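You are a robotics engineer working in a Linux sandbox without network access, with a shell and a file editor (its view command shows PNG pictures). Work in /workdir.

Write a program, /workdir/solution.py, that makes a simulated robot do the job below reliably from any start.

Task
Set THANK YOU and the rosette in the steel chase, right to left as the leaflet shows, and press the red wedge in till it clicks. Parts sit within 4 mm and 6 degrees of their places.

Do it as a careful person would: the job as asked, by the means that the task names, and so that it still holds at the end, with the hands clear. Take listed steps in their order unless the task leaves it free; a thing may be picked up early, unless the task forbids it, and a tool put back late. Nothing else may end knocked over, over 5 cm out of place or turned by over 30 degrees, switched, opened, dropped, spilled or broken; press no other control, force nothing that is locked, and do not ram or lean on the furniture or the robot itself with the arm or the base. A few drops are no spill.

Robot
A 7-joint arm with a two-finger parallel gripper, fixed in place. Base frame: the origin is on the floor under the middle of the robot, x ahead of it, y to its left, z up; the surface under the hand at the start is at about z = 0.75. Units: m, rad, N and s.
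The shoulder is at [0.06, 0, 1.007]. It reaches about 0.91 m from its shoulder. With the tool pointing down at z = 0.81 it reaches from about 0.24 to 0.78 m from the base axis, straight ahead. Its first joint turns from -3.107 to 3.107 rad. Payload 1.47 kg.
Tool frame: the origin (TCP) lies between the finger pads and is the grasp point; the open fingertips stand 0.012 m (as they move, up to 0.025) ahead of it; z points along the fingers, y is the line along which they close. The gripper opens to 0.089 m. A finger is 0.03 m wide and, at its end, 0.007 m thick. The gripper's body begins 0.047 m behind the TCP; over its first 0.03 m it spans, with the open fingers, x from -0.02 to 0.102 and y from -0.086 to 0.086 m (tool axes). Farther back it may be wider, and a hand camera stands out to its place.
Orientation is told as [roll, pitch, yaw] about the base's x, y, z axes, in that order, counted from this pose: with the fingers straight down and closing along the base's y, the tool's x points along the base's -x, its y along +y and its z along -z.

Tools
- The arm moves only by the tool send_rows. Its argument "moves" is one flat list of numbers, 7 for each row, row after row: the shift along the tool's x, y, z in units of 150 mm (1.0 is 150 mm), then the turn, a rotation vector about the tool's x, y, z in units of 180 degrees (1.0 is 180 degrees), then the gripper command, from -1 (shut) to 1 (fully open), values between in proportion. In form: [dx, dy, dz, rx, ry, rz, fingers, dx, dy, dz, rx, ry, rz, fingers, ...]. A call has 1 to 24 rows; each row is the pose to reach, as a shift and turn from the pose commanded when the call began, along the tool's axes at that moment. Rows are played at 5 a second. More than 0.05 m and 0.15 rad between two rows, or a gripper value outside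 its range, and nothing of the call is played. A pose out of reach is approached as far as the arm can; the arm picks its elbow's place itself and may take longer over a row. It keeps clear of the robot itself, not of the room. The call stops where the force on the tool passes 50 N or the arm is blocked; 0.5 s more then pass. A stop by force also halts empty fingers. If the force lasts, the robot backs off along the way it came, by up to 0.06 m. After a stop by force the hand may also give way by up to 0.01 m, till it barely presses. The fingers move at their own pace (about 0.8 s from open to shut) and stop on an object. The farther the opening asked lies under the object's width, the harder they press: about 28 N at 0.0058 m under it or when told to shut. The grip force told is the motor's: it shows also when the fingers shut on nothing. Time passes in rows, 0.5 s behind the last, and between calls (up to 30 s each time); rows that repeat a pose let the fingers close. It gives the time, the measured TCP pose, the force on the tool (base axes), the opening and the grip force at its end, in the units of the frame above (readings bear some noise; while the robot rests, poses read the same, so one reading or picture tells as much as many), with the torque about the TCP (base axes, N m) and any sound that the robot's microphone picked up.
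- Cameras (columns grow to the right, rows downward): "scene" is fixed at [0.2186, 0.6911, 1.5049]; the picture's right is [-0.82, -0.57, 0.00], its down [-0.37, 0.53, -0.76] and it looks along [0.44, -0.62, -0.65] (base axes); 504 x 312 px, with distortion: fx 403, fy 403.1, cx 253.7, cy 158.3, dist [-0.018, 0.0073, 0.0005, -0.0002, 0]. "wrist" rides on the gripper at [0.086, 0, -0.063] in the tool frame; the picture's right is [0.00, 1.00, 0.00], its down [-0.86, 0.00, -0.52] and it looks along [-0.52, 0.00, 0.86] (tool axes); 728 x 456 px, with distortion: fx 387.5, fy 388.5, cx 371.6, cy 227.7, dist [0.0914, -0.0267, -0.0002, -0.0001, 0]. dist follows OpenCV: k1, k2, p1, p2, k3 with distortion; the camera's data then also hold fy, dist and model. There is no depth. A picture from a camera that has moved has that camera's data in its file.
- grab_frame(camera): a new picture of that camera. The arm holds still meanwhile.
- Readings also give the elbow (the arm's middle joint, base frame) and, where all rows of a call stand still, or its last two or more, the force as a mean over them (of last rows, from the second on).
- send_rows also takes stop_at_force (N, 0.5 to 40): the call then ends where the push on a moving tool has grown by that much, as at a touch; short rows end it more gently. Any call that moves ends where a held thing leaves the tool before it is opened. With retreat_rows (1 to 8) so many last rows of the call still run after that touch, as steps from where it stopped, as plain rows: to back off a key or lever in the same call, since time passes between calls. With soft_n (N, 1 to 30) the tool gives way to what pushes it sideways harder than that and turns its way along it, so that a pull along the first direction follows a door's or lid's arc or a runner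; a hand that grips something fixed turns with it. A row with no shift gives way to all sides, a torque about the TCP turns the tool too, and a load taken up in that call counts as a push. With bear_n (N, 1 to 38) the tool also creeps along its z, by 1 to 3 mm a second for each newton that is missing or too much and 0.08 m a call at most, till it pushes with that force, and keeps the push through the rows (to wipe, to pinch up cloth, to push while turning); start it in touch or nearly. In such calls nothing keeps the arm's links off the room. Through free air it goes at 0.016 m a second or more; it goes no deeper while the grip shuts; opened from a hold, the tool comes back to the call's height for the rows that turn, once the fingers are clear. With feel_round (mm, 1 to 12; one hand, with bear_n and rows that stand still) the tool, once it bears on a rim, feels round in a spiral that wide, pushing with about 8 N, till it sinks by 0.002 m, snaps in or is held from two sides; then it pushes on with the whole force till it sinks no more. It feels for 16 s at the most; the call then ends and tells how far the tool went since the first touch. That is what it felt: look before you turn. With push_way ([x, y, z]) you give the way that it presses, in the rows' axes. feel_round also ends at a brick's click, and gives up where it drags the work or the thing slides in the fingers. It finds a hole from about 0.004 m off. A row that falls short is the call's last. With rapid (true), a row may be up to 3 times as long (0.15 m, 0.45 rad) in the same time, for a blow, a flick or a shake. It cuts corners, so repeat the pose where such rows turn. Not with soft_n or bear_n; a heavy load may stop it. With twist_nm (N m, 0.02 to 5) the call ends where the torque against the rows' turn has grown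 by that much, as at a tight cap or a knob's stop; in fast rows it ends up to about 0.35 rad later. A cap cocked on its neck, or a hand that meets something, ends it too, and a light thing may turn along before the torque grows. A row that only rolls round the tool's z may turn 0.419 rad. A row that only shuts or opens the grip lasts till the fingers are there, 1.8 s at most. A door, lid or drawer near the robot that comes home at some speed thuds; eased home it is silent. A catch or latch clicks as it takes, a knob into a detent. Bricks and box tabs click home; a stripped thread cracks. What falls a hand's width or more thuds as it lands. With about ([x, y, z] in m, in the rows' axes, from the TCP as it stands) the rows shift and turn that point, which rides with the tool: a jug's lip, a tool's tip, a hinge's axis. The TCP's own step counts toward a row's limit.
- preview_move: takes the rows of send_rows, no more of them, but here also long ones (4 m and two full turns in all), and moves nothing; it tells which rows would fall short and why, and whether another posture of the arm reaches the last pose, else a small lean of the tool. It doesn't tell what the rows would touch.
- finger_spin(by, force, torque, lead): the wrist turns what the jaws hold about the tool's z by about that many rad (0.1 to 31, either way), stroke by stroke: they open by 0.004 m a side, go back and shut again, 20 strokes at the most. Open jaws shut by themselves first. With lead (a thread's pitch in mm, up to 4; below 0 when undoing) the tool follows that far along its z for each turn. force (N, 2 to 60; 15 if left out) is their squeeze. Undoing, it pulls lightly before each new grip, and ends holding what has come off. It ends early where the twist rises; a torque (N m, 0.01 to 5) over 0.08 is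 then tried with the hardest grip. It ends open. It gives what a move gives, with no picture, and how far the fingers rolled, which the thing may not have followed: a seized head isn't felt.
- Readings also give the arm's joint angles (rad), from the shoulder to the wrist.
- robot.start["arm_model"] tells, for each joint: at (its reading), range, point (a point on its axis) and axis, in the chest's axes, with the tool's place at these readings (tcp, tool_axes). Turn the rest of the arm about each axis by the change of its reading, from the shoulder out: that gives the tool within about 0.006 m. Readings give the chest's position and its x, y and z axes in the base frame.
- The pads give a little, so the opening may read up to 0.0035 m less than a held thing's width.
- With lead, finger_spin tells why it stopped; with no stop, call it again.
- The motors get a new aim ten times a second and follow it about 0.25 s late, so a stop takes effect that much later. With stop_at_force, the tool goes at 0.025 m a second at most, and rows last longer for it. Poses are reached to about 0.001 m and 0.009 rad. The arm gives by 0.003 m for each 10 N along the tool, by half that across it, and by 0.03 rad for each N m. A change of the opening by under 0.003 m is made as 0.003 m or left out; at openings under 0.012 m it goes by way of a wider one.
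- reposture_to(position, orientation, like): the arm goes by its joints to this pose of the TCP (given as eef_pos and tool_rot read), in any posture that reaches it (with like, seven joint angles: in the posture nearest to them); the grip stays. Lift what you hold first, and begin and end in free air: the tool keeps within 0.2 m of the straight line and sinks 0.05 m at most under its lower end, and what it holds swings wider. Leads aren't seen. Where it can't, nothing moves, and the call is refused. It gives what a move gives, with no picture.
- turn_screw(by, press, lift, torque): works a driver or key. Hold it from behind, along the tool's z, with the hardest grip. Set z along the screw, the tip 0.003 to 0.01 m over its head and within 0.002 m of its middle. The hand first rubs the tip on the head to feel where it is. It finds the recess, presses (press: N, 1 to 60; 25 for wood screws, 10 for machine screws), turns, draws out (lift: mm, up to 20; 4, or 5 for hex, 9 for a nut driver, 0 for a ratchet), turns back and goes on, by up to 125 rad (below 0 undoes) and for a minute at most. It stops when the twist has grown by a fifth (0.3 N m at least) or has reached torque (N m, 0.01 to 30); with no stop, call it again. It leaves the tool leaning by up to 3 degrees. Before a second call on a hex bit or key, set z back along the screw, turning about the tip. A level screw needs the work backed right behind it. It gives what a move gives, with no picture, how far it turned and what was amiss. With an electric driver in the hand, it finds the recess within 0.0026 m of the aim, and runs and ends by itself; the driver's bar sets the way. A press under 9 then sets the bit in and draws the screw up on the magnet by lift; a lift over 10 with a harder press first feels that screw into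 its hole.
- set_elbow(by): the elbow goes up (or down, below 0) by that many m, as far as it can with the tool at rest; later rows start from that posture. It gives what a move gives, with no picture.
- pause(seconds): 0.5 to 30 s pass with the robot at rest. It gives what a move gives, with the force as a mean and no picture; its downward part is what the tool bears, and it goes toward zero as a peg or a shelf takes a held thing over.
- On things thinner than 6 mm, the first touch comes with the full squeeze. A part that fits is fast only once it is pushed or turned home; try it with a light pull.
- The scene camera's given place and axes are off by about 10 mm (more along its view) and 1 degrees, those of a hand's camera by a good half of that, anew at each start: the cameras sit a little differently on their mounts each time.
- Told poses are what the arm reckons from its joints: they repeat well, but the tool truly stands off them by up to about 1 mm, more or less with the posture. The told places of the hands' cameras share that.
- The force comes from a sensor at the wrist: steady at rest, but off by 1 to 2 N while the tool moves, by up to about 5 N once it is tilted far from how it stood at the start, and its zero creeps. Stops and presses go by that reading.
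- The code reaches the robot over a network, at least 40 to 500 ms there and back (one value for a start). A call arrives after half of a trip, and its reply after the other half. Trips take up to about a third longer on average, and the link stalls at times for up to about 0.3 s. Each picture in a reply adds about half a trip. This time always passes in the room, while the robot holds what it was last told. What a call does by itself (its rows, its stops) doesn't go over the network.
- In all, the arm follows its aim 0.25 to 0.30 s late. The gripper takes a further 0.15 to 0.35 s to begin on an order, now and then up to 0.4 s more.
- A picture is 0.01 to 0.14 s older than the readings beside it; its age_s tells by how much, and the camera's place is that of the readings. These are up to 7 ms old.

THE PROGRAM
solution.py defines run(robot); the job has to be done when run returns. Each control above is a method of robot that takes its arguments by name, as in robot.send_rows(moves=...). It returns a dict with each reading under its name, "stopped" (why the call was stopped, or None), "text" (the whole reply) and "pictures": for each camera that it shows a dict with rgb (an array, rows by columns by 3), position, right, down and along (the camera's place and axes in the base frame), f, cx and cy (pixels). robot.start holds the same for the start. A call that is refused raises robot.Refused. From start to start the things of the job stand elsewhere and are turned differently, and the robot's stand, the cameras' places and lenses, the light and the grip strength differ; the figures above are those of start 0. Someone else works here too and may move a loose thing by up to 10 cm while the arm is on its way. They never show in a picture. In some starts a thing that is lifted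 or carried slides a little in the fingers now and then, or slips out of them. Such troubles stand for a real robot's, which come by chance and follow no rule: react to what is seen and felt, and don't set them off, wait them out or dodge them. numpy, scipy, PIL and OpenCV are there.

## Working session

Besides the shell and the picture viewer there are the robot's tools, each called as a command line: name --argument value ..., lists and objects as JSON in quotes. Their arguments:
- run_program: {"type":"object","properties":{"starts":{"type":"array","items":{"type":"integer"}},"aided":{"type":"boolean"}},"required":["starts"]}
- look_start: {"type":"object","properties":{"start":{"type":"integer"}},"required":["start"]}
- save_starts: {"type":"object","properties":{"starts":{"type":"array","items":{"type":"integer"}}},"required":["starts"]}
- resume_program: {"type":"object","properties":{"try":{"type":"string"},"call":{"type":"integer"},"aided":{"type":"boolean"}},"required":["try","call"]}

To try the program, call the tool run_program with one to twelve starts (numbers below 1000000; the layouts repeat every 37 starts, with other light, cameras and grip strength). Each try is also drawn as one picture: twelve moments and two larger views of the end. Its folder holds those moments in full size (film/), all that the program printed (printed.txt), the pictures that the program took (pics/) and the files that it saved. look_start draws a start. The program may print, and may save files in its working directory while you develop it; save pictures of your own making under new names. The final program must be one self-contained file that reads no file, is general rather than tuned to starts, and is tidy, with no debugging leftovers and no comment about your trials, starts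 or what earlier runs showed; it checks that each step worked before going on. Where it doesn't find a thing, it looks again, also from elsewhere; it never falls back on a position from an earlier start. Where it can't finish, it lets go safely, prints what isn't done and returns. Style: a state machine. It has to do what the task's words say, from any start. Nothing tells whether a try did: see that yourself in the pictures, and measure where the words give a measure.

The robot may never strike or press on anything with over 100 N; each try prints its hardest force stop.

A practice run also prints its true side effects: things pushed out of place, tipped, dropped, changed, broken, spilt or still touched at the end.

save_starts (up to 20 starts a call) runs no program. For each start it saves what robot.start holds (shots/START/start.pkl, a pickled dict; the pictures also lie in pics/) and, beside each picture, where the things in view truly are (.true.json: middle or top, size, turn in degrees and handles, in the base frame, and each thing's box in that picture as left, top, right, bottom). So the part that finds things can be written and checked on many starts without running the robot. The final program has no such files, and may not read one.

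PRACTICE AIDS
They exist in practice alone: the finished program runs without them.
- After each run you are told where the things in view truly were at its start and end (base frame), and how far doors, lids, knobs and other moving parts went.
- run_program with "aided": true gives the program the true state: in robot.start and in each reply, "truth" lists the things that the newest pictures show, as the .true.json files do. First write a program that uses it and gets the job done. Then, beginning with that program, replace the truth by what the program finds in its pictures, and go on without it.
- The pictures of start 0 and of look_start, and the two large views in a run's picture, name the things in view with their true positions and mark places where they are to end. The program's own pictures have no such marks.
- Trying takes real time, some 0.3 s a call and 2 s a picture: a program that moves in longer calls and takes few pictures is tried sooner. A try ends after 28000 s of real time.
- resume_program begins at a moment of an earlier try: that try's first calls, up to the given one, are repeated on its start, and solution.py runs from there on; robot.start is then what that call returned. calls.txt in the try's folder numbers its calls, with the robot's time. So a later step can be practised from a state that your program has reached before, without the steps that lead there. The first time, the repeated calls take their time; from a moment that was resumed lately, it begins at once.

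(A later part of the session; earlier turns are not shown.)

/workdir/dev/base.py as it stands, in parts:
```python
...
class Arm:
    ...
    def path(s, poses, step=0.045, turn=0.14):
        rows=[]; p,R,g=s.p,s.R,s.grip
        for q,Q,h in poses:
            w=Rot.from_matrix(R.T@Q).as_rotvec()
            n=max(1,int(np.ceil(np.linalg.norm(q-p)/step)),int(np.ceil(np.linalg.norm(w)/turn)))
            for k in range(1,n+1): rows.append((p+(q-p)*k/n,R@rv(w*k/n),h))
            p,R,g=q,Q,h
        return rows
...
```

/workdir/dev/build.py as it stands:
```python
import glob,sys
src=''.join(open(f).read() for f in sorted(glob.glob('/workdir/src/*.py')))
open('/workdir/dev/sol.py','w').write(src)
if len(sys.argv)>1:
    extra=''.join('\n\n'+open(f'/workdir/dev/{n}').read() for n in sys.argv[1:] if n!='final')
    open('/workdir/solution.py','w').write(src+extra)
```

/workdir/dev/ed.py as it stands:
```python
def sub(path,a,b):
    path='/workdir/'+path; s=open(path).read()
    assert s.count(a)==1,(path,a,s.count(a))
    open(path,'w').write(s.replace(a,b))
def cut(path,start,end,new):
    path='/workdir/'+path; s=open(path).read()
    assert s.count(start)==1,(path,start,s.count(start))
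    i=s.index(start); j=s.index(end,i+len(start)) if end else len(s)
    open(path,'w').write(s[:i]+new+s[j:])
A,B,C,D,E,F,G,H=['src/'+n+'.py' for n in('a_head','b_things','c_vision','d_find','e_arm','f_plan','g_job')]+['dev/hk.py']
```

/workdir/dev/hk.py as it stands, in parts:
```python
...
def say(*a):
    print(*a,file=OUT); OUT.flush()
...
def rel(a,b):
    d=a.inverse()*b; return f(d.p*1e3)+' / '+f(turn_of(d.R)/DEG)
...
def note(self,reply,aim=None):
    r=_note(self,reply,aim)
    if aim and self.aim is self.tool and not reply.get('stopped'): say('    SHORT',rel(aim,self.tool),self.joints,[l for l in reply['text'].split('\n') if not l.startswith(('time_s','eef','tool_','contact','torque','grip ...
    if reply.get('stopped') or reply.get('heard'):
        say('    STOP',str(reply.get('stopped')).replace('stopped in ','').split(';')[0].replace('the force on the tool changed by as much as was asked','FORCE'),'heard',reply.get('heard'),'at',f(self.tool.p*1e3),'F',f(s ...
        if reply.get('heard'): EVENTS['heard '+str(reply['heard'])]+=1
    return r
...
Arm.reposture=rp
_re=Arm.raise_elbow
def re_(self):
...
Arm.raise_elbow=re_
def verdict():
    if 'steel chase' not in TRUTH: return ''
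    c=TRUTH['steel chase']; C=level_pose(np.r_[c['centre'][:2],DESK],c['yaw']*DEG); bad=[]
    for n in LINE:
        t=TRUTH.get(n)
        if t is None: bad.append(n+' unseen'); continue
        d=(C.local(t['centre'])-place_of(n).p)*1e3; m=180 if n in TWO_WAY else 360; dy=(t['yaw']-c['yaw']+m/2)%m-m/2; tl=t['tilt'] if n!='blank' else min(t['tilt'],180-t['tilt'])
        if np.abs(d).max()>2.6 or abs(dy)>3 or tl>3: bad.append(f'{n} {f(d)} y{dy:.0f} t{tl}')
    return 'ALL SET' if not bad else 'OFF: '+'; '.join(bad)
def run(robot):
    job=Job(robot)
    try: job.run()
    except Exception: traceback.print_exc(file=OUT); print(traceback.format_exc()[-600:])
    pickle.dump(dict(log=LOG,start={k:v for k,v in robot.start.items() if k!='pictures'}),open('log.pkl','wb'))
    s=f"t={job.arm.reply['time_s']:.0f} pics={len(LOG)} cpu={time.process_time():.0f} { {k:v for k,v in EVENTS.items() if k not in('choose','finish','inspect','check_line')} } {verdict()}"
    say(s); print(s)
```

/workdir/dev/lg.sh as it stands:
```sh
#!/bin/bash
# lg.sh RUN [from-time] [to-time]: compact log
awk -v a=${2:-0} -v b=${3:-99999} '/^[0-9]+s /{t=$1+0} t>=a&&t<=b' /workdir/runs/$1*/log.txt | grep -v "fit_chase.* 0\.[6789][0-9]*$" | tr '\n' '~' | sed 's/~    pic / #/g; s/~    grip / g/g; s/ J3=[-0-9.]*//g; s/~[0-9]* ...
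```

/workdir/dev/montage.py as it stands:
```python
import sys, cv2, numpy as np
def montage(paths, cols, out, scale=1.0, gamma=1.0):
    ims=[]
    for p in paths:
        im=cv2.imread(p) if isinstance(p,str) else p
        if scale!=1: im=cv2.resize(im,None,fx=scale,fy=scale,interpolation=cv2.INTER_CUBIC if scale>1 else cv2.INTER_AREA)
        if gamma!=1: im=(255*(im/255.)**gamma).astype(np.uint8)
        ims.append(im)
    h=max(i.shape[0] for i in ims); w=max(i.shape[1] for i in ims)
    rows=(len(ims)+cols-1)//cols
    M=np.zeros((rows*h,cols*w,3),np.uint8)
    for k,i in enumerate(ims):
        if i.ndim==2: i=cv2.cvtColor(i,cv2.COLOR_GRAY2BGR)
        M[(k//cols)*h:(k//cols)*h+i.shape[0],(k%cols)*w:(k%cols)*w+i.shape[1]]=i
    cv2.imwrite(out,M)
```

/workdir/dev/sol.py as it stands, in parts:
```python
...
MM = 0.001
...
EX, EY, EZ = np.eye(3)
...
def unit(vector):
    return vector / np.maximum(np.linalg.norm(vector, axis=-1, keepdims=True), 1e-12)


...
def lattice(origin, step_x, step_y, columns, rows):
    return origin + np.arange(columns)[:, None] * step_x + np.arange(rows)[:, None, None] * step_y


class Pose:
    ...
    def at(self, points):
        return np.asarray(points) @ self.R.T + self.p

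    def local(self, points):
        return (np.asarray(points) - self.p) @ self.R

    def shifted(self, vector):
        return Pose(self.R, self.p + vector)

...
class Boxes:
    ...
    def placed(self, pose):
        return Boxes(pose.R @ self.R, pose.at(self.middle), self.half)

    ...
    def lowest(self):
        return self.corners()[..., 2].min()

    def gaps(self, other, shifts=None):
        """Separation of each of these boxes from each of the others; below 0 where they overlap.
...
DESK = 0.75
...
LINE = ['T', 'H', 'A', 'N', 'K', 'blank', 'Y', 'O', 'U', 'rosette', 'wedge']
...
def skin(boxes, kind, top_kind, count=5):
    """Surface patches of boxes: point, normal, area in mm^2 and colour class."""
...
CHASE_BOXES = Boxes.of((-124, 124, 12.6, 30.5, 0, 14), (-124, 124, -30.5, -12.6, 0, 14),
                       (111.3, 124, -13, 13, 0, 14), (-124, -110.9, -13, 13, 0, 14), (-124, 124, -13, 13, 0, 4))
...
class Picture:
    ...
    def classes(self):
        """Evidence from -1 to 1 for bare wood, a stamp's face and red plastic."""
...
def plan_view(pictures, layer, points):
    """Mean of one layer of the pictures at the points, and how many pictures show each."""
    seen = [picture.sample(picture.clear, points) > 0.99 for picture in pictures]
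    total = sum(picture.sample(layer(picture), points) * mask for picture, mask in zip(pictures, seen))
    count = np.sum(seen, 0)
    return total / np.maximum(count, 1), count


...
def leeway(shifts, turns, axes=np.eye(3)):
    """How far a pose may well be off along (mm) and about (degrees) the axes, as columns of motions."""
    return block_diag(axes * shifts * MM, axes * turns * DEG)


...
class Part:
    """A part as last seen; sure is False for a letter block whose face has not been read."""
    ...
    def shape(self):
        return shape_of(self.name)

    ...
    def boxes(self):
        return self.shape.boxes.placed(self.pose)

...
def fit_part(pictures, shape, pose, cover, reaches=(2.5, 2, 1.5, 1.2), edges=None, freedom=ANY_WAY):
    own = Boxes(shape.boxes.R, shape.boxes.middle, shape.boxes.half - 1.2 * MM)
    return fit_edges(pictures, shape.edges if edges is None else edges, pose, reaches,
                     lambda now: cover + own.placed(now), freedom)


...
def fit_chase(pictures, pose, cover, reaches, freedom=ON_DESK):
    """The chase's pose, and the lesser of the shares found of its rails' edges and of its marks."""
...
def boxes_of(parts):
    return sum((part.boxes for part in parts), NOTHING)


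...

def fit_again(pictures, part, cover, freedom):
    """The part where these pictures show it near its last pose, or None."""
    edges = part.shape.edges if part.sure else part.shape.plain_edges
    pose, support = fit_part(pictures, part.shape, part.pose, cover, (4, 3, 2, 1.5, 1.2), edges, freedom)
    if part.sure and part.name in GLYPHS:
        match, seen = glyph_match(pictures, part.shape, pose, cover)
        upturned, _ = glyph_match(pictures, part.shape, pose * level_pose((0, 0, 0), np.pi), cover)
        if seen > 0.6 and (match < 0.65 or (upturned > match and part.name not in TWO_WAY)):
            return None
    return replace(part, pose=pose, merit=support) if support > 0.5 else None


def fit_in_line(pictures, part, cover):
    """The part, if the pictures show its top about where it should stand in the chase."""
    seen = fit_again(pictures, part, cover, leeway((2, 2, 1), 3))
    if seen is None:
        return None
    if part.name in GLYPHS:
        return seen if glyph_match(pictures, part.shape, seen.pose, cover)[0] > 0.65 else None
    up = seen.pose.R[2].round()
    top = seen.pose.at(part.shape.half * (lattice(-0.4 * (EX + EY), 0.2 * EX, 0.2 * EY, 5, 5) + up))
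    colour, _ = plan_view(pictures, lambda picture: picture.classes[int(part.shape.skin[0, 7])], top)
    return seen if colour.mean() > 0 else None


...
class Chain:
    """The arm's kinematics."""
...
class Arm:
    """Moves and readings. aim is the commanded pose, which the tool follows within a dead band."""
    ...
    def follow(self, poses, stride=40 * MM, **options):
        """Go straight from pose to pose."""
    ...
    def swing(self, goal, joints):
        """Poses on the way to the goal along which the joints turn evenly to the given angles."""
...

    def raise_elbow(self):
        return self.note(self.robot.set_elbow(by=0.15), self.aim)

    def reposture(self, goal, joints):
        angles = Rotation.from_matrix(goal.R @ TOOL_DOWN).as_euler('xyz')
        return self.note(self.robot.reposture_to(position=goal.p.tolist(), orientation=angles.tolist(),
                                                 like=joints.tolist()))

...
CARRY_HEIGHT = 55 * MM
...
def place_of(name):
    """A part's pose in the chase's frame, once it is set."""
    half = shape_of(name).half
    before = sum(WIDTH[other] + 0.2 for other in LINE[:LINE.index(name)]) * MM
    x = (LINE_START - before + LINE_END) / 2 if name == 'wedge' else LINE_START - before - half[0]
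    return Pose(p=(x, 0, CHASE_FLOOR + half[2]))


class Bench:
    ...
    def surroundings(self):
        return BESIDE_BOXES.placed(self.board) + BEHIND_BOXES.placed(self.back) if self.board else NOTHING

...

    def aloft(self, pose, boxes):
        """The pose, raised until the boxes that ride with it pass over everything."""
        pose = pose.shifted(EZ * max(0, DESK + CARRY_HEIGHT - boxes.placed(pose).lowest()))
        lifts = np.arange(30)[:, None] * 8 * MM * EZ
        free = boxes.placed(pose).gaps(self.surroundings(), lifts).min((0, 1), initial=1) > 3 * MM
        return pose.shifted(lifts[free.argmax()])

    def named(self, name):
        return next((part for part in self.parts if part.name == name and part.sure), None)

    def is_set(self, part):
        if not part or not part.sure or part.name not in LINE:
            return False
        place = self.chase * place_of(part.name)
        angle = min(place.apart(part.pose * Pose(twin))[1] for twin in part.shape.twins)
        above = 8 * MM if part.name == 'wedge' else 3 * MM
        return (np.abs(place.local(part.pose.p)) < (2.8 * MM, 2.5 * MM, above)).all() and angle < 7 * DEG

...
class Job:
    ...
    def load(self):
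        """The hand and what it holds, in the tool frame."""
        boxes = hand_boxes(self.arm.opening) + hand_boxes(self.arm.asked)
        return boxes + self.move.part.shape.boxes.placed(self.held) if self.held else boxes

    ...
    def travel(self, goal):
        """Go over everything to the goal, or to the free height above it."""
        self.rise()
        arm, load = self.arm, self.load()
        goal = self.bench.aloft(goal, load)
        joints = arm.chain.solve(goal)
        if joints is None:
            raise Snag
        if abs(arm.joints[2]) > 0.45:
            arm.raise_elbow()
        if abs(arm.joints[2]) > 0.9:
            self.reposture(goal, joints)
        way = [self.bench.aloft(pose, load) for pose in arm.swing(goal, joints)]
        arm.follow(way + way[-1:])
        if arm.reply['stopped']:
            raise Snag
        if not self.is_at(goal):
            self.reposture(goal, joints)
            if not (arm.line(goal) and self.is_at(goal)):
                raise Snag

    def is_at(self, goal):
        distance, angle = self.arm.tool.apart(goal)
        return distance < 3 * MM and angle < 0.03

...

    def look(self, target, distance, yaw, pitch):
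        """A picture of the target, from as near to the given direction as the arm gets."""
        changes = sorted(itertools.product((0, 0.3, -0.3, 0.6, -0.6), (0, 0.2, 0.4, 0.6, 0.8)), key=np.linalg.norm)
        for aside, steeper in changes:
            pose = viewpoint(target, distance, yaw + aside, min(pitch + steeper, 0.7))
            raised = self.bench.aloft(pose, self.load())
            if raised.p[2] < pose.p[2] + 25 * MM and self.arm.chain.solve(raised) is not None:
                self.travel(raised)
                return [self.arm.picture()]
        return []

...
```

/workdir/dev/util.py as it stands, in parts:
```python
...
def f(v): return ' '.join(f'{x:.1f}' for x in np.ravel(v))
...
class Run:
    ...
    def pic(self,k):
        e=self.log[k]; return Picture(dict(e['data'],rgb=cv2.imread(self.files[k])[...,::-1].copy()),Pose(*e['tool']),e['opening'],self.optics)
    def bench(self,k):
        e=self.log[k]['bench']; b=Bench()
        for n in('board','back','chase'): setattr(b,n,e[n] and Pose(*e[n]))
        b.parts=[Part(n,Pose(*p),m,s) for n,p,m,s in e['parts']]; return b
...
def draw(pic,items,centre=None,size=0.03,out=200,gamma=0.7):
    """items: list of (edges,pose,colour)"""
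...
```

run_program --starts '[11,24,35,19,34,5]' --aided true

```text
start 11: the program ran to its end; ended at 438 s after 190 calls; force stops 0; side effects: none; picture: runs/018_start11/film.png
truly, at the start (base frame, m): steel chase middle [0.46, 0.038, 0.757], turned -104.0 degrees; letter t block middle [0.674, -0.096, 0.765], turned -154.0 degrees; letter h block middle [0.69, 0.07, 0.77], turned 95.0 degrees; letter a block middle [0.738, 0.149, 0.765], turned 1.0 degrees; letter n block middle [0.693, -0.052, 0.77], turned -90.0 degrees; letter k block middle [0.693, 0.0, 0.77], turned -90.0 degrees; blank space block middle [0.693, 0.201, 0.756], turned -98.0 degrees; letter y block middle [0.595, 0.159, 0.77], turned 169.0 degrees; letter o block middle [0.584, 0.05, 0.77], turned 115.0 degrees; letter u block middle [0.572, -0.019, 0.77], turned 141.0 degrees; rosette block middle [0.683, 0.14, 0.77], turned 4.0 degrees; locking wedge middle [0.582, -0.093, 0.764], turned -83.0 degrees; letter r block middle [0.637, 0.104, 0.77], turned -90.0 degrees; letter s block middle [0.637, 0.052, 0.77], turned -90.0 degrees; type board middle [0.637, 0.052, 0.755], turned -90.0 degrees; letter e block middle [0.693, 0.104, 0.77], turned -90.0 degrees
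truly, at the end (base frame, m): steel chase middle [0.46, 0.038, 0.757], turned -104.0 degrees; letter t block middle [0.436, -0.061, 0.766], turned -104.0 degrees; letter h block middle [0.441, -0.042, 0.766], turned -104.0 degrees; letter a block middle [0.738, 0.149, 0.765], turned 1.0 degrees; letter n block middle [0.693, -0.052, 0.77], turned -90.0 degrees; letter k block middle [0.693, 0.0, 0.77], turned -90.0 degrees; blank space block middle [0.693, 0.201, 0.756], turned -98.0 degrees; letter y block middle [0.595, 0.159, 0.77], turned 169.0 degrees; letter o block middle [0.584, 0.05, 0.77], turned 115.0 degrees; letter u block middle [0.572, -0.019, 0.77], turned 141.0 degrees; rosette block middle [0.683, 0.14, 0.77], turned 4.0 degrees; locking wedge middle [0.582, -0.093, 0.764], turned -83.0 degrees; letter e block middle [0.693, 0.104, 0.77], turned -90.0 degrees; clear hood middle [0.802, 0.052, 0.784], turned -90.0 degrees; letter r block middle [0.637, 0.104, 0.77], turned -90.0 degrees; letter s block middle [0.637, 0.052, 0.77], turned -90.0 degrees
truly, parts that move: red ink pad lid turns from 0 (shut) to 125 (open) degrees: -0 at the start, -0 to -0 on the way, -0 at the end
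Not done: not seen set in the chase: A, N, K, blank, Y, O, U, rosette, wedge.
Not done: the wedge has not clicked home.
t=438 pics=57 cpu=123 {'survey': 7, 'elbow': 11, 'study': 5, 'pick': 5, 'align': 2, 'insert': 2, 'check_set': 2, 'short': 17, 'exc': 6, 'recover': 6, 'reposture': 5} OFF: A -237.4 242.9 -0.6 y105 t26; N -10.7 247.9 4.4 y14 t0; K -41.0 235.3 4.4 y14 t0; blank -219.8 186.6 -7.7 y6 t89; Y -139.2 101.7 4.4 y-87 t0; O -10.0 117.4 4.4 y39 t0; U 80.5 122.5 4.4 y-115 t0; rosette -76.9 191.7 4.4 y-72 t0; wedge 197.9 150.1 -7.8 y21 t101

start 24: the program ran to its end; ended at 662 s after 375 calls; force stops 0; side effects: none; picture: runs/018_start24/film.png
truly, at the start (base frame, m): steel chase middle [0.499, -0.02, 0.757], turned -107.0 degrees; letter t block middle [0.636, 0.015, 0.77], turned -63.0 degrees; letter h block middle [0.743, 0.002, 0.77], turned -90.0 degrees; letter a block middle [0.743, 0.106, 0.77], turned -90.0 degrees; letter n block middle [0.792, -0.097, 0.763], turned 1.0 degrees; letter k block middle [0.743, -0.05, 0.77], turned -90.0 degrees; blank space block middle [0.648, -0.039, 0.768], turned 164.0 degrees; letter y block middle [0.63, 0.125, 0.77], turned -87.0 degrees; letter o block middle [0.698, 0.15, 0.765], turned 31.0 degrees; letter u block middle [0.687, -0.102, 0.77], turned -90.0 degrees; rosette block middle [0.631, 0.054, 0.77], turned -90.0 degrees; locking wedge middle [0.638, -0.142, 0.763], turned -93.0 degrees; invoice middle [0.655, -0.232, 0.75], its own corners [[0.544, -0.167, 0.75], [0.556, -0.315, 0.75], [0.766, -0.297, 0.75], [0.753, -0.149, 0.75]], 100% lying open; phrase stamp middle [0.68, -0.385, 0.794], turned -95.0 degrees; rocker blotter middle [0.58, -0.415, 0.778], turned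 -84.0 degrees; letter s block middle [0.687, 0.002, 0.77], turned -90.0 degrees
truly, at the end (base frame, m): steel chase middle [0.5, -0.02, 0.757], turned -107.0 degrees; letter t block middle [0.471, -0.118, 0.766], turned -106.0 degrees; letter h block middle [0.475, -0.099, 0.766], turned -106.0 degrees; letter a block middle [0.481, -0.08, 0.766], turned -106.0 degrees; letter n block middle [0.488, -0.06, 0.766], turned 74.0 degrees; letter k block middle [0.493, -0.041, 0.766], turned -106.0 degrees; blank space block middle [0.498, -0.025, 0.764], turned -106.0 degrees; letter y block middle [0.503, -0.01, 0.766], turned -106.0 degrees; letter o block middle [0.508, 0.01, 0.766], turned 73.0 degrees; letter u block middle [0.515, 0.03, 0.766], turned -107.0 degrees; rosette block middle [0.522, 0.053, 0.766], turned 74.0 degrees; locking wedge middle [0.528, 0.076, 0.772], turned -106.0 degrees; letter r block middle [0.687, 0.054, 0.77], turned -90.0 degrees; letter s block middle [0.687, 0.002, 0.77], turned -90.0 degrees; type board middle [0.687, 0.002, 0.755], turned -90.0 degrees; letter e block middle [0.743, 0.054, 0.77], turned -90.0 degrees
truly, parts that move: red ink pad lid turns from 0 (shut) to 125 (open) degrees: -0 at the start, -0 to -0 on the way, -0 at the end; phrase stamp wheel turns from 0 (shut) to 270 (open) degrees: 0 at the start, 0 to 0 on the way, 0 at the end
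t=662 pics=83 cpu=84 {'survey': 1, 'elbow': 10, 'pick': 16, 'align': 11, 'insert': 11, 'check_set': 11, 'study': 7, 'park': 4, 'exc': 1, 'recover': 1, 'press': 1, 'heard snap': 1} ALL SET

start 35: the program ran to its end; ended at 792 s after 411 calls; force stops 0; side effects: none; picture: runs/018_start35/film.png
truly, at the start (base frame, m): steel chase middle [0.462, 0.126, 0.757], turned -86.0 degrees; letter t block middle [0.643, 0.299, 0.765], turned 17.0 degrees; letter h block middle [0.744, 0.117, 0.76], turned -177.0 degrees; letter a block middle [0.693, 0.256, 0.77], turned -90.0 degrees; letter n block middle [0.693, 0.048, 0.77], turned -90.0 degrees; letter k block middle [0.693, 0.1, 0.77], turned -90.0 degrees; blank space block middle [0.598, 0.063, 0.768], turned -12.0 degrees; letter y block middle [0.581, 0.256, 0.77], turned -90.0 degrees; letter o block middle [0.637, 0.256, 0.77], turned -90.0 degrees; letter u block middle [0.642, 0.083, 0.77], turned -141.0 degrees; rosette block middle [0.581, 0.204, 0.77], turned -90.0 degrees; locking wedge middle [0.644, 0.02, 0.768], turned -103.0 degrees; rocker blotter middle [0.53, -0.265, 0.778], turned -84.0 degrees; phrase stamp middle [0.63, -0.235, 0.794], turned -95.0 degrees; phrase stamp wheel middle [0.63, -0.239, 0.762], turned to 0.0 degrees (shut 0.0, open 270.0); felt pen middle [0.628, -0.365, 0.757], turned -10.0 degrees
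truly, at the end (base frame, m): steel chase middle [0.462, 0.126, 0.757], turned -86.0 degrees; letter t block middle [0.469, 0.024, 0.766], turned -86.0 degrees; letter h block middle [0.468, 0.043, 0.766], turned -86.0 degrees; letter a block middle [0.466, 0.064, 0.766], turned -87.0 degrees; letter n block middle [0.465, 0.084, 0.766], turned 93.0 degrees; letter k block middle [0.464, 0.104, 0.766], turned -87.0 degrees; blank space block middle [0.463, 0.12, 0.764], turned -87.0 degrees; letter y block middle [0.462, 0.137, 0.766], turned -86.0 degrees; letter o block middle [0.46, 0.158, 0.766], turned -86.0 degrees; letter u block middle [0.459, 0.179, 0.766], turned -86.0 degrees; rosette block middle [0.457, 0.202, 0.766], turned 94.0 degrees; locking wedge middle [0.456, 0.226, 0.772], turned 94.0 degrees; letter r block middle [0.637, 0.204, 0.77], turned -90.0 degrees; letter s block middle [0.637, 0.152, 0.77], turned -90.0 degrees; type board middle [0.637, 0.152, 0.755], turned -90.0 degrees; letter e block middle [0.693, 0.204, 0.77], turned -90.0 degrees
truly, parts that move: phrase stamp wheel turns from 0 (shut) to 270 (open) degrees: 0 at the start, 0 to 0 on the way, 0 at the end; red ink pad lid turns from 0 (shut) to 125 (open) degrees: -0 at the start, -0 to -0 on the way, -0 at the end
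t=792 pics=90 cpu=86 {'survey': 1, 'elbow': 11, 'study': 8, 'pick': 17, 'align': 12, 'insert': 11, 'check_set': 11, 'park': 3, 'exc': 2, 'recover': 2, 'press': 1, 'heard snap': 1} ALL SET

start 19: the program ran to its end; ended at 696 s after 337 calls; force stops 0; side effects: none; picture: runs/018_start19/film.png
truly, at the start (base frame, m): steel chase middle [0.475, -0.003, 0.757], turned -95.0 degrees; letter t block middle [0.642, -0.142, 0.77], turned 171.0 degrees; letter h block middle [0.699, -0.062, 0.77], turned -60.0 degrees; letter a block middle [0.693, 0.056, 0.77], turned -90.0 degrees; letter n block middle [0.727, -0.195, 0.762], turned -19.0 degrees; letter k block middle [0.693, -0.1, 0.77], turned -90.0 degrees; blank space block middle [0.582, -0.118, 0.768], turned 13.0 degrees; letter y block middle [0.58, 0.099, 0.766], turned -141.0 degrees; letter o block middle [0.628, 0.097, 0.762], turned 97.0 degrees; letter u block middle [0.687, -0.141, 0.77], turned 156.0 degrees; rosette block middle [0.58, -0.033, 0.77], turned -142.0 degrees; locking wedge middle [0.66, -0.209, 0.762], turned -85.0 degrees; letter r block middle [0.637, 0.004, 0.77], turned -90.0 degrees; letter s block middle [0.637, -0.048, 0.77], turned -90.0 degrees; type board middle [0.637, -0.048, 0.755], turned -90.0 degrees; letter e block middle [0.693, 0.004, 0.77], turned -90.0 degrees
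truly, at the end (base frame, m): steel chase middle [0.475, -0.003, 0.757], turned -95.0 degrees; letter t block middle [0.466, -0.104, 0.766], turned -95.0 degrees; letter h block middle [0.468, -0.086, 0.766], turned -95.0 degrees; letter a block middle [0.47, -0.065, 0.766], turned -95.0 degrees; letter n block middle [0.471, -0.045, 0.766], turned -95.0 degrees; letter k block middle [0.473, -0.025, 0.766], turned -95.0 degrees; blank space block middle [0.475, -0.008, 0.764], turned -95.0 degrees; letter y block middle [0.476, 0.008, 0.766], turned -95.0 degrees; letter o block middle [0.478, 0.028, 0.766], turned 85.0 degrees; letter u block middle [0.48, 0.049, 0.766], turned -95.0 degrees; rosette block middle [0.482, 0.073, 0.766], turned -95.0 degrees; locking wedge middle [0.484, 0.097, 0.772], turned -95.0 degrees; letter r block middle [0.637, 0.004, 0.77], turned -90.0 degrees; letter s block middle [0.637, -0.048, 0.77], turned -90.0 degrees; type board middle [0.637, -0.048, 0.755], turned -90.0 degrees; letter e block middle [0.693, 0.004, 0.77], turned -90.0 degrees
truly, parts that move: red ink pad lid turns from 0 (shut) to 125 (open) degrees: -0 at the start, -0 to -0 on the way, -0 at the end
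t=695 pics=68 cpu=56 {'survey': 1, 'elbow': 7, 'pick': 13, 'align': 11, 'insert': 11, 'check_set': 11, 'study': 3, 'park': 2, 'press': 1, 'heard snap': 1} ALL SET

start 34: the program ran to its end; ended at 598 s after 319 calls; force stops 0; side effects: none; picture: runs/018_start34/film.png
truly, at the start (base frame, m): steel chase middle [0.446, 0.164, 0.757], turned -101.0 degrees; letter t block middle [0.594, 0.149, 0.77], turned 86.0 degrees; letter h block middle [0.696, 0.06, 0.77], turned -53.0 degrees; letter a block middle [0.693, 0.256, 0.77], turned -90.0 degrees; letter n block middle [0.726, 0.002, 0.762], turned 167.0 degrees; letter k block middle [0.693, 0.136, 0.77], turned -153.0 degrees; blank space block middle [0.578, 0.188, 0.768], turned -171.0 degrees; letter y block middle [0.59, 0.254, 0.77], turned 14.0 degrees; letter o block middle [0.637, 0.256, 0.77], turned -90.0 degrees; letter u block middle [0.644, 0.038, 0.77], turned 29.0 degrees; rosette block middle [0.574, 0.11, 0.77], turned 35.0 degrees; locking wedge middle [0.598, 0.05, 0.769], turned -165.0 degrees; letter r block middle [0.637, 0.204, 0.77], turned -90.0 degrees; letter s block middle [0.637, 0.152, 0.77], turned -90.0 degrees; type board middle [0.637, 0.152, 0.755], turned -90.0 degrees; letter e block middle [0.693, 0.204, 0.77], turned -90.0 degrees
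truly, at the end (base frame, m): steel chase middle [0.446, 0.164, 0.757], turned -101.0 degrees; letter t block middle [0.426, 0.064, 0.766], turned -101.0 degrees; letter h block middle [0.43, 0.083, 0.766], turned -101.0 degrees; letter a block middle [0.434, 0.103, 0.766], turned -101.0 degrees; letter n block middle [0.438, 0.123, 0.766], turned 79.0 degrees; letter k block middle [0.442, 0.143, 0.766], turned -101.0 degrees; blank space block middle [0.445, 0.158, 0.764], turned 79.0 degrees; letter y block middle [0.448, 0.174, 0.766], turned -101.0 degrees; letter o block middle [0.452, 0.194, 0.766], turned 79.0 degrees; letter u block middle [0.456, 0.214, 0.766], turned -101.0 degrees; rosette block middle [0.461, 0.237, 0.766], turned 79.0 degrees; locking wedge middle [0.466, 0.263, 0.772], turned 79.0 degrees; letter r block middle [0.637, 0.204, 0.77], turned -90.0 degrees; letter s block middle [0.637, 0.152, 0.77], turned -90.0 degrees; type board middle [0.637, 0.152, 0.755], turned -90.0 degrees; letter e block middle [0.693, 0.204, 0.77], turned -90.0 degrees
truly, parts that move: red ink pad lid turns from 0 (shut) to 125 (open) degrees: -0 at the start, -0 to -0 on the way, -0 at the end
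t=598 pics=64 cpu=53 {'survey': 1, 'elbow': 7, 'pick': 12, 'align': 11, 'insert': 11, 'check_set': 11, 'slid': 1, 'study': 2, 'park': 1, 'press': 1, 'heard snap': 1} ALL SET

start 5: the program ran to its end; ended at 621 s after 335 calls; force stops 0; side effects: none; picture: runs/018_start5/film.png
truly, at the start (base frame, m): steel chase middle [0.517, 0.076, 0.757], turned -95.0 degrees; letter t block middle [0.673, 0.002, 0.77], turned 171.0 degrees; letter h block middle [0.743, 0.052, 0.77], turned -90.0 degrees; letter a block middle [0.743, 0.156, 0.77], turned -90.0 degrees; letter n block middle [0.743, -0.052, 0.77], turned -90.0 degrees; letter k block middle [0.743, 0.0, 0.77], turned -90.0 degrees; blank space block middle [0.676, 0.142, 0.768], turned -67.0 degrees; letter y block middle [0.621, -0.065, 0.77], turned -118.0 degrees; letter o block middle [0.661, 0.215, 0.761], turned 92.0 degrees; letter u block middle [0.687, -0.052, 0.77], turned -90.0 degrees; rosette block middle [0.631, 0.104, 0.77], turned -90.0 degrees; locking wedge middle [0.675, -0.094, 0.764], turned -90.0 degrees; letter r block middle [0.687, 0.104, 0.77], turned -90.0 degrees; letter s block middle [0.687, 0.052, 0.77], turned -90.0 degrees; type board middle [0.687, 0.052, 0.755], turned -90.0 degrees; letter e block middle [0.743, 0.104, 0.77], turned -90.0 degrees
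truly, at the end (base frame, m): steel chase middle [0.517, 0.076, 0.757], turned -95.0 degrees; letter t block middle [0.508, -0.026, 0.766], turned -95.0 degrees; letter h block middle [0.51, -0.007, 0.766], turned -95.0 degrees; letter a block middle [0.511, 0.014, 0.766], turned -94.0 degrees; letter n block middle [0.513, 0.034, 0.766], turned 86.0 degrees; letter k block middle [0.515, 0.054, 0.766], turned -94.0 degrees; blank space block middle [0.516, 0.07, 0.764], turned -95.0 degrees; letter y block middle [0.517, 0.086, 0.766], turned -95.0 degrees; letter o block middle [0.519, 0.107, 0.766], turned 85.0 degrees; letter u block middle [0.521, 0.127, 0.766], turned -95.0 degrees; rosette block middle [0.522, 0.151, 0.766], turned -95.0 degrees; locking wedge middle [0.525, 0.176, 0.772], turned -95.0 degrees; letter r block middle [0.687, 0.104, 0.77], turned -90.0 degrees; letter s block middle [0.687, 0.052, 0.77], turned -90.0 degrees; type board middle [0.687, 0.052, 0.755], turned -90.0 degrees; letter e block middle [0.743, 0.104, 0.77], turned -90.0 degrees
truly, parts that move: red ink pad lid turns from 0 (shut) to 125 (open) degrees: -0 at the start, -0 to -0 on the way, -0 at the end
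Not done: not seen set in the chase: blank.
t=621 pics=68 cpu=66 {'survey': 1, 'elbow': 9, 'pick': 13, 'align': 11, 'insert': 11, 'check_set': 11, 'study': 3, 'park': 2, 'press': 1, 'heard snap': 1} ALL SET
```

```bash
cd /workdir; dev/lg.sh 018_start11 125 260 | grep -v "^ [A-Za-z]* m1.[12]"; grep -h ELBOW runs/018_start5/log.txt | head -5; grep -h -B3 "EXC" runs/018_start{24,35}/log.txt | cut -c1-150
```

```text
131s check_set T g50.0 -> 49.9 #15
 fit_in_line T m0.84 @436.2 -60.2 765.7 t0 y-104 [true T d0.4 t0 y-104] -0.6 -0.4 0.1 / -0.1 -0.3 -0.1
 move H m1.24 @690.7 70.1 769.7 t0 y95 [true H d0.8 t0 y95] sets cost 2.6 w 24/33 pitch -0>-0 tip 7.5 0.0 1.0
132s pick H #16
 fit_again H m0.82 @690.7 70.5 769.7 t0 y96 [true H d0.9 t0 y95] 0.3 -0.1 -0.0 / 0.0 0.0 0.3 g0.0 -> 24.0
142s align H #17
 fit_held H m0.87 @442.7 -35.8 815.8 t0 y-104 [true H d1.1 t0 y-104] 0.0 0.7 -0.0 / -0.0 0.3 -0.0
151s insert H #18
 fit_held H m1.05 @443.2 -35.7 778.8 t1 y-104 [true H d1.3 t0 y-104] 0.0 -0.0 0.2 / -0.0 0.4 -0.0 g32.0 -> 32.0
162s check_set H g50.0 -> 49.9 #19
 fit_in_line H m0.77 @441.8 -42.4 765.6 t0 y-104 [true H d1.0 t0 y-104] 0.1 0.5 -0.0 / -0.1 -0.1 0.0
163s study A #20
 SHORT 12.6 4.6 -87.9 / 6.6 -2.3 -68.5 [ 0.222  1.056  0.086  0.471 -0.101  1.606 -0.792] ['out of reach, approached as far as the arm can: row 5 (row 5: the arm is stretched; short by 0.025 m and 0.017 rad)']
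 SHORT -1.5 -1.5 10.4 / -0.0 0.0 -0.1 [ 0.227  1.098  0.084  0.372 -0.101  1.663 -0.799] ['out of reach, approached as far as the arm can: row 1 (row 1: the arm is stretched; short by 0.01 m and 0.0 rad)']
 EXC Snag  [('look_round', 1495), ('look', 1486), ('travel', 1463), ('reposture', 1477)]
170s recover A
170s survey A
 SHORT 111.6 13.3 215.0 / 10.5 -25.9 -49.3 [ 0.232  1.035  0.059  0.436 -0.079  1.642 -0.789] ['out of reach, approached as far as the arm can: row 1 (row 1: the arm is stretched; short by 0.01 m and 0.0 rad)']
 REPOSTURE from [ 0.232  1.037  0.059  0.436 -0.08   1.642 -0.789] #21 #22 #23 #24 #25 #26 #27 #28
 ELBOW -0.7 -> -0.3 1.5 s 0.2 0.4 -0.3 / 0.0 0.0 0.0 #29
 T m0.77 @436.4 -60.6 765.7 t0 y-104 [true T d0.7 t0 y-104]
 H m0.78 @441.6 -42.4 765.9 t1 y-104 [true H d0.7 t0 y-104]
 wedge m0.94 @582.5 -92.6 763.6 t101 y97 [true wedge d0.7 t101 y-83]
 blank m0.99 @693.8 200.5 756.6 t89 y-108 [true blank d1.1 t89 y-98]
 chase 461.2 38.3 750.0 -103.9 [0.46, 0.038, 0.757] -104.0 back 115.0 -0.0 0.0
 cpu 25
212s study A #30 #31
 SHORT -5.2 0.1 31.2 / -2.1 -0.1 23.4 [ 0.138  1.087  0.548  0.372 -0.562  1.717 -0.129] ['out of reach, approached as far as the arm can: row 16 (row 16: the arm is stretched; short by 0.029 m and 0.017 rad)']
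 REPOSTURE from [ 0.138  1.087  0.548  0.372 -0.562  1.717 -0.129] #32
 move A m1.23 @738.3 149.1 765.1 t27 y1 [true A d0.3 t26 y1] to 405.0 250.0 761.6 up 0.0 0.0 1.0 cost 5.3 w 24/33 pitch -5>23 tip -9.0 0.0 0.0
251s pick A
 SHORT -2.5 -9.4 -102.4 / -1.8 3.2 -60.4 [ 0.206  1.114  0.101  0.403 -0.084  1.644 -0.826] ['out of reach, approached as far as the arm can: row 5 (row 5: the arm is stretched; short by 0.04 m and 0.035 rad)']
 SHORT -1.1 0.0 27.5 / -0.0 -0.1 -0.1 [ 0.208  1.084  0.075  0.442 -0.059  1.635 -0.831] ['out of reach, approached as far as the arm can: row 1 (row 1: the arm is stretched; short by 0.027 m and 0.0 rad)']
 EXC Snag  [('pick', 1618), ('travel', 1463), ('reposture', 1477)]
257s recover A
257s survey A
 SHORT 64.7 -247.2 214.9 / 18.1 -25.2 -69.2 [ 0.209  1.093  0.075  0.389 -0.061  1.665 -0.822] ['out of reach, approached as far as the arm can: row 1 (row 1: the arm is stretched; short by 0.023 m and 0.017 ra
 SHORT -1.5 -1.7 8.2 / 0.0 -0.1 0.1 [ 0.208  1.08   0.075  0.394 -0.061  1.676 -0.822] ['out of reach, approached as far as the arm can: row 1 (row 1: the arm is stretched; short by 0.008 m and 0.0 rad)']
 EXC Snag  [('survey', 1519), ('look', 1486), ('travel', 1463), ('reposture', 1477)]
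259s recover A
259s survey A #33 #34 #35 #36 #37 #38
 ELBOW -0.5 -> -0.5 1.1 s -0.0 -0.1 0.1 / 0.0 -0.0 -0.1 #39 #40
 ELBOW -0.8 -> -0.5 1.3 s 0.1 0.2 -0.2 / 0.0 0.0 0.0 #41
 T m0.78 @436.2 -60.6 765.4 t1 y-104 [true T d0.7 t0 y-104]
 H m0.77 @441.2 -42.5 765.5 t0 y-104 [true H d0.8 t0 y-104]
 wedge m0.86 @582.4 -93.0 762.5 t101 y92 [true wedge d1.5 t101 y-83]
 blank m1.01 @693.7 200.6 757.0 t88 y-140 [true blank d1.3 t89 y-98]
 chase 461.1 38.4 750.0 -103.9 [0.46, 0.038, 0.757] -104.0 back 115.0 -0.0 0.0
 cpu 24
    ELBOW -0.8 -> -0.6 1.2 s 0.1 0.0 0.2 / 0.0 0.0 0.0
    ELBOW -0.7 -> -0.5 1.3 s -0.4 0.2 -0.1 / 0.1 0.0 -0.1
    ELBOW -0.7 -> -0.7 1.2 s -0.0 0.1 -0.0 / -0.0 -0.1 0.1
    ELBOW -0.5 -> -0.5 2.2 s 0.0 0.0 0.1 / 0.0 0.0 0.0
    ELBOW -0.6 -> -0.1 3.7 s -0.2 -0.2 0.2 / 0.0 0.0 0.0
    grip 0.0 -> 24.1
201s park N J3=0.1
    STOP row 4: the held thing left the tool heard None at 702.9 -161.7 857.5 F 0.6 0.0 0.1 w 0.0
  EXC Snag  [('park', 1645), ('travel', 1461)]
--
    grip 0.0 -> 24.1
264s align H J3=0.2
    STOP row 4: the held thing left the tool heard None at 440.6 -6.5 843.4 F -0.4 -0.1 -0.8 w 0.0
  EXC Snag  [('align', 1683), ('travel', 1461)]
--
      fit_again A m0.81 @693.0 257.1 769.2 t1 y-90 [true A d1.4 t0 y-90] -0.3 -0.1 -0.0 / -0.0 -0.0 0.1
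    grip 0.0 -> 24.1
    STOP row 5: the held thing left the tool heard None at 693.5 264.0 817.6 F -0.1 -0.3 -0.7 w 0.0
  EXC Snag  [('pick', 1638)]
```

```bash
cd /workdir/dev; cat > t14.py <<'E'
from util import *
import sys
ims=[]
for d in sorted(sum((glob.glob(f'/workdir/runs/{a}_start*') for a in sys.argv[1:]),[])):
    if not os.path.exists(d+'/log.pkl'): continue
    R=Run(d); ks=[k for k,e in enumerate(R.log) if e['state'] in('inspect','check_line')]
    for i in range(0,len(ks)-1,2):
        k=ks[i]; P=[R.pic(k),R.pic(k+1)]; b=R.bench(k); chase,sup=fit_chase(P,b.chase,boxes_of(b.parts),(4,3,2,1.5)); b.chase=chase
        line=[Part(n,chase*place_of(n)) for n in LINE]; o=[]
        for part in line:
            cover=CHASE_BOXES[:4].placed(chase)+boxes_of(x for x in line[:-1] if x is not part)
            s=fit_in_line(P,part,cover)
            if part.name in('blank','wedge') or not b.is_set(s) or s.merit<0.62:
                q,sup=fit_part(P,part.shape,part.pose,cover,(4,3,2,1.5,1.2),None,leeway((2,2,1),3))
                top=q.at(part.shape.half*(lattice(-0.4*(EX+EY),0.2*EX,0.2*EY,5,5)+EZ))
                c=plan_view(P,lambda p:p.classes[int(part.shape.skin[0,7])],top)[0].mean()
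                o.append(f"{part.name} {'ok' if b.is_set(s) else 'NO'} s{sup:.2f} c{c:.2f} {f(part.pose.local(q.p)*1e3)}")
                if part.name=='blank' and not b.is_set(s): ims+=[draw(p,[(part.shape.edges,q,(0,255,0))],q.p,0.05,350,1) for p in P]
        print(d[-11:],R.log[k]['state'][:5],' | '.join(o))
if ims: montage(ims[:8],4,'m1.png')
E
python3 t14.py 016 017 018
```

```text
/016_start1 check blank ok s0.59 c0.96 1.8 -0.2 -0.0 | wedge NO s0.10 c-0.65 -0.0 0.1 -0.0
/016_start1 inspe blank ok s0.58 c0.98 1.5 0.1 0.0 | wedge ok s0.57 c1.00 -0.1 -0.3 -0.0
/017_start0 check blank ok s0.74 c0.94 -0.4 0.1 0.0 | wedge NO s0.04 c-0.56 -0.0 -0.1 0.0
/017_start0 inspe blank ok s0.74 c0.95 -0.3 0.0 -0.0 | wedge ok s0.63 c1.00 -0.0 0.3 -0.1
/017_start2 check blank ok s0.65 c0.97 0.1 0.1 -0.0 | wedge NO s0.18 c-0.19 1.6 0.4 -0.2
/017_start2 inspe blank ok s0.64 c0.95 0.1 -0.1 -0.1 | wedge ok s0.65 c1.00 0.0 0.1 -0.1
018_start19 check blank ok s0.73 c0.95 -0.2 0.2 -0.1 | wedge NO s0.06 c-0.63 0.0 0.1 -0.0
018_start19 inspe blank ok s0.75 c0.95 0.2 0.0 0.0 | O ok s0.61 c-0.38 0.3 0.0 -0.4 | wedge ok s0.55 c1.00 0.1 -0.1 -0.1
018_start24 check blank ok s0.73 c0.97 1.1 0.1 -0.0 | wedge NO s0.08 c-0.55 -0.0 0.2 -0.0
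018_start24 inspe blank ok s0.85 c0.95 1.4 0.1 -0.0 | wedge ok s0.64 c1.00 0.0 -0.0 0.0
018_start34 check blank ok s0.80 c0.95 0.4 0.0 -0.0 | wedge NO s0.13 c-0.66 0.1 -0.8 0.0
018_start34 inspe N ok s0.62 c-0.18 -0.1 0.1 -0.4 | blank ok s0.64 c0.97 0.1 -0.1 -0.0 | wedge ok s0.54 c1.00 0.1 -0.2 -0.1
018_start35 check blank ok s0.61 c0.98 0.4 -0.1 -0.0 | wedge NO s0.08 c-0.52 0.0 -0.3 0.0
018_start35 inspe blank ok s0.72 c0.97 0.4 -0.2 -0.0 | wedge ok s0.54 c1.00 0.1 -0.3 0.0
/018_start5 check blank ok s0.59 c0.95 0.9 -0.3 0.0 | wedge NO s0.10 c-0.61 0.1 0.1 -0.0
/018_start5 inspe blank NO s0.44 c0.96 0.7 -0.4 0.0 | wedge ok s0.59 c1.00 0.0 -0.1 0.0
```

```bash
cd /workdir/dev; python3 - <<'X'
from ed import *
sub(D,'def fit_again(pictures, part, cover, freedom):','def fit_again(pictures, part, cover, freedom, least=0.5):')
sub(D,'if support > 0.5 else None','if support > least else None')
sub(D,'cover, leeway((2, 2, 1), 3))','cover, leeway((2, 2, 1), 3), 0.3)')
sub(D,'colour.mean() > 0 else','colour.mean() > 0.5 else')
cut(F,'    def aloft(','    def named(','''    def aloft(self, pose, boxes, way=EZ):
        """The pose, raised and then moved along the way until the boxes that ride with it pass over everything."""
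        pose = pose.shifted(EZ * max(0, DESK + CARRY_HEIGHT - boxes.placed(pose).lowest()))
        shifts = np.arange(40)[:, None] * 6 * MM * way
        free = boxes.placed(pose).gaps(self.surroundings(), shifts).min((0, 1), initial=1) > 3 * MM
        return pose.shifted(shifts[free.argmax()])

''')
cut(G,'        if abs(arm.joints[2]) > 0.45:','    def is_at(','''        arm.mind_elbow()
        way = [self.bench.aloft(pose, load, 0.6 * EZ - 0.8 * EX) for pose in arm.swing(goal, joints)]
        arm.follow(way + way[-1:], (24 if self.held else 45) * MM)
        if arm.reply['stopped']:
            raise Snag
        if not self.is_at(goal):
            self.reposture(goal, joints)
            if not (arm.line(goal) and self.is_at(goal)):
                raise Snag

''')
cut(G,'    def reposture(','    def look(','''    def drawn_in(self, pose):
        """The pose, raised high and drawn towards the robot."""
        inward = np.clip(np.hypot(*pose.p[:2]) - 0.55, 0, None) * unit(pose.p * (1, 1, 0))
        return pose.shifted(EZ * max(0, DESK + 0.22 - pose.p[2]) - inward)

    def reposture(self, goal, joints):
        """Unwind the arm, high above the desk."""
        self.arm.line(self.drawn_in(self.arm.aim), 30 * MM)
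        if self.arm.reply['stopped'] or not self.arm.reposture(self.drawn_in(goal), joints):
            raise Snag

''')
cut(E,'    def raise_elbow(','    def reposture(','''    def mind_elbow(self):
        """Bring the elbow back up if it has drifted to one side."""
        outward = unit((self.tool.at(-0.2 * EZ) - self.chain.points[0]) * (1, 1, 0))
        if abs(np.cross(outward, self.reply['elbow'] - self.chain.points[0])[2]) > 0.12:
            self.note(self.robot.set_elbow(by=0.15), self.aim)

''')
cut(H,'_re=Arm.raise_elbow','def verdict','''_re=Arm.mind_elbow
def re_(self):
    j,t,p=self.joints,self.reply['time_s'],self.tool; r=_re(self)
    if self.reply['time_s']!=t: say('    ELBOW',f(j[2]),'->',f(self.joints[2]),f(self.reply['time_s']-t),'s',rel(p,self.tool)); EVENTS['elbow']+=1
Arm.mind_elbow=re_
''')
sub(H,"{ {k:v for k,v in EVENTS.items() if k not in('choose','finish','inspect','check_line')} }","{' '.join(f'{k}={v}' for k,v in EVENTS.items() if k not in('choose','finish','inspect','check_line'))}")
X
python3 build.py hk.py; python3 -c "
from util import *
c=Chain(pickle.load(open('../shots/0/start.pkl','rb'))); print(c.points)"
```

```text
[[ 0.06  -0.     1.007]
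 [ 0.06  -0.     1.007]
 [ 0.022  0.027  1.296]
 [ 0.066 -0.002  1.304]
 [ 0.36  -0.192  1.33 ]
 [ 0.36  -0.192  1.33 ]
 [ 0.423 -0.233  1.232]]
```

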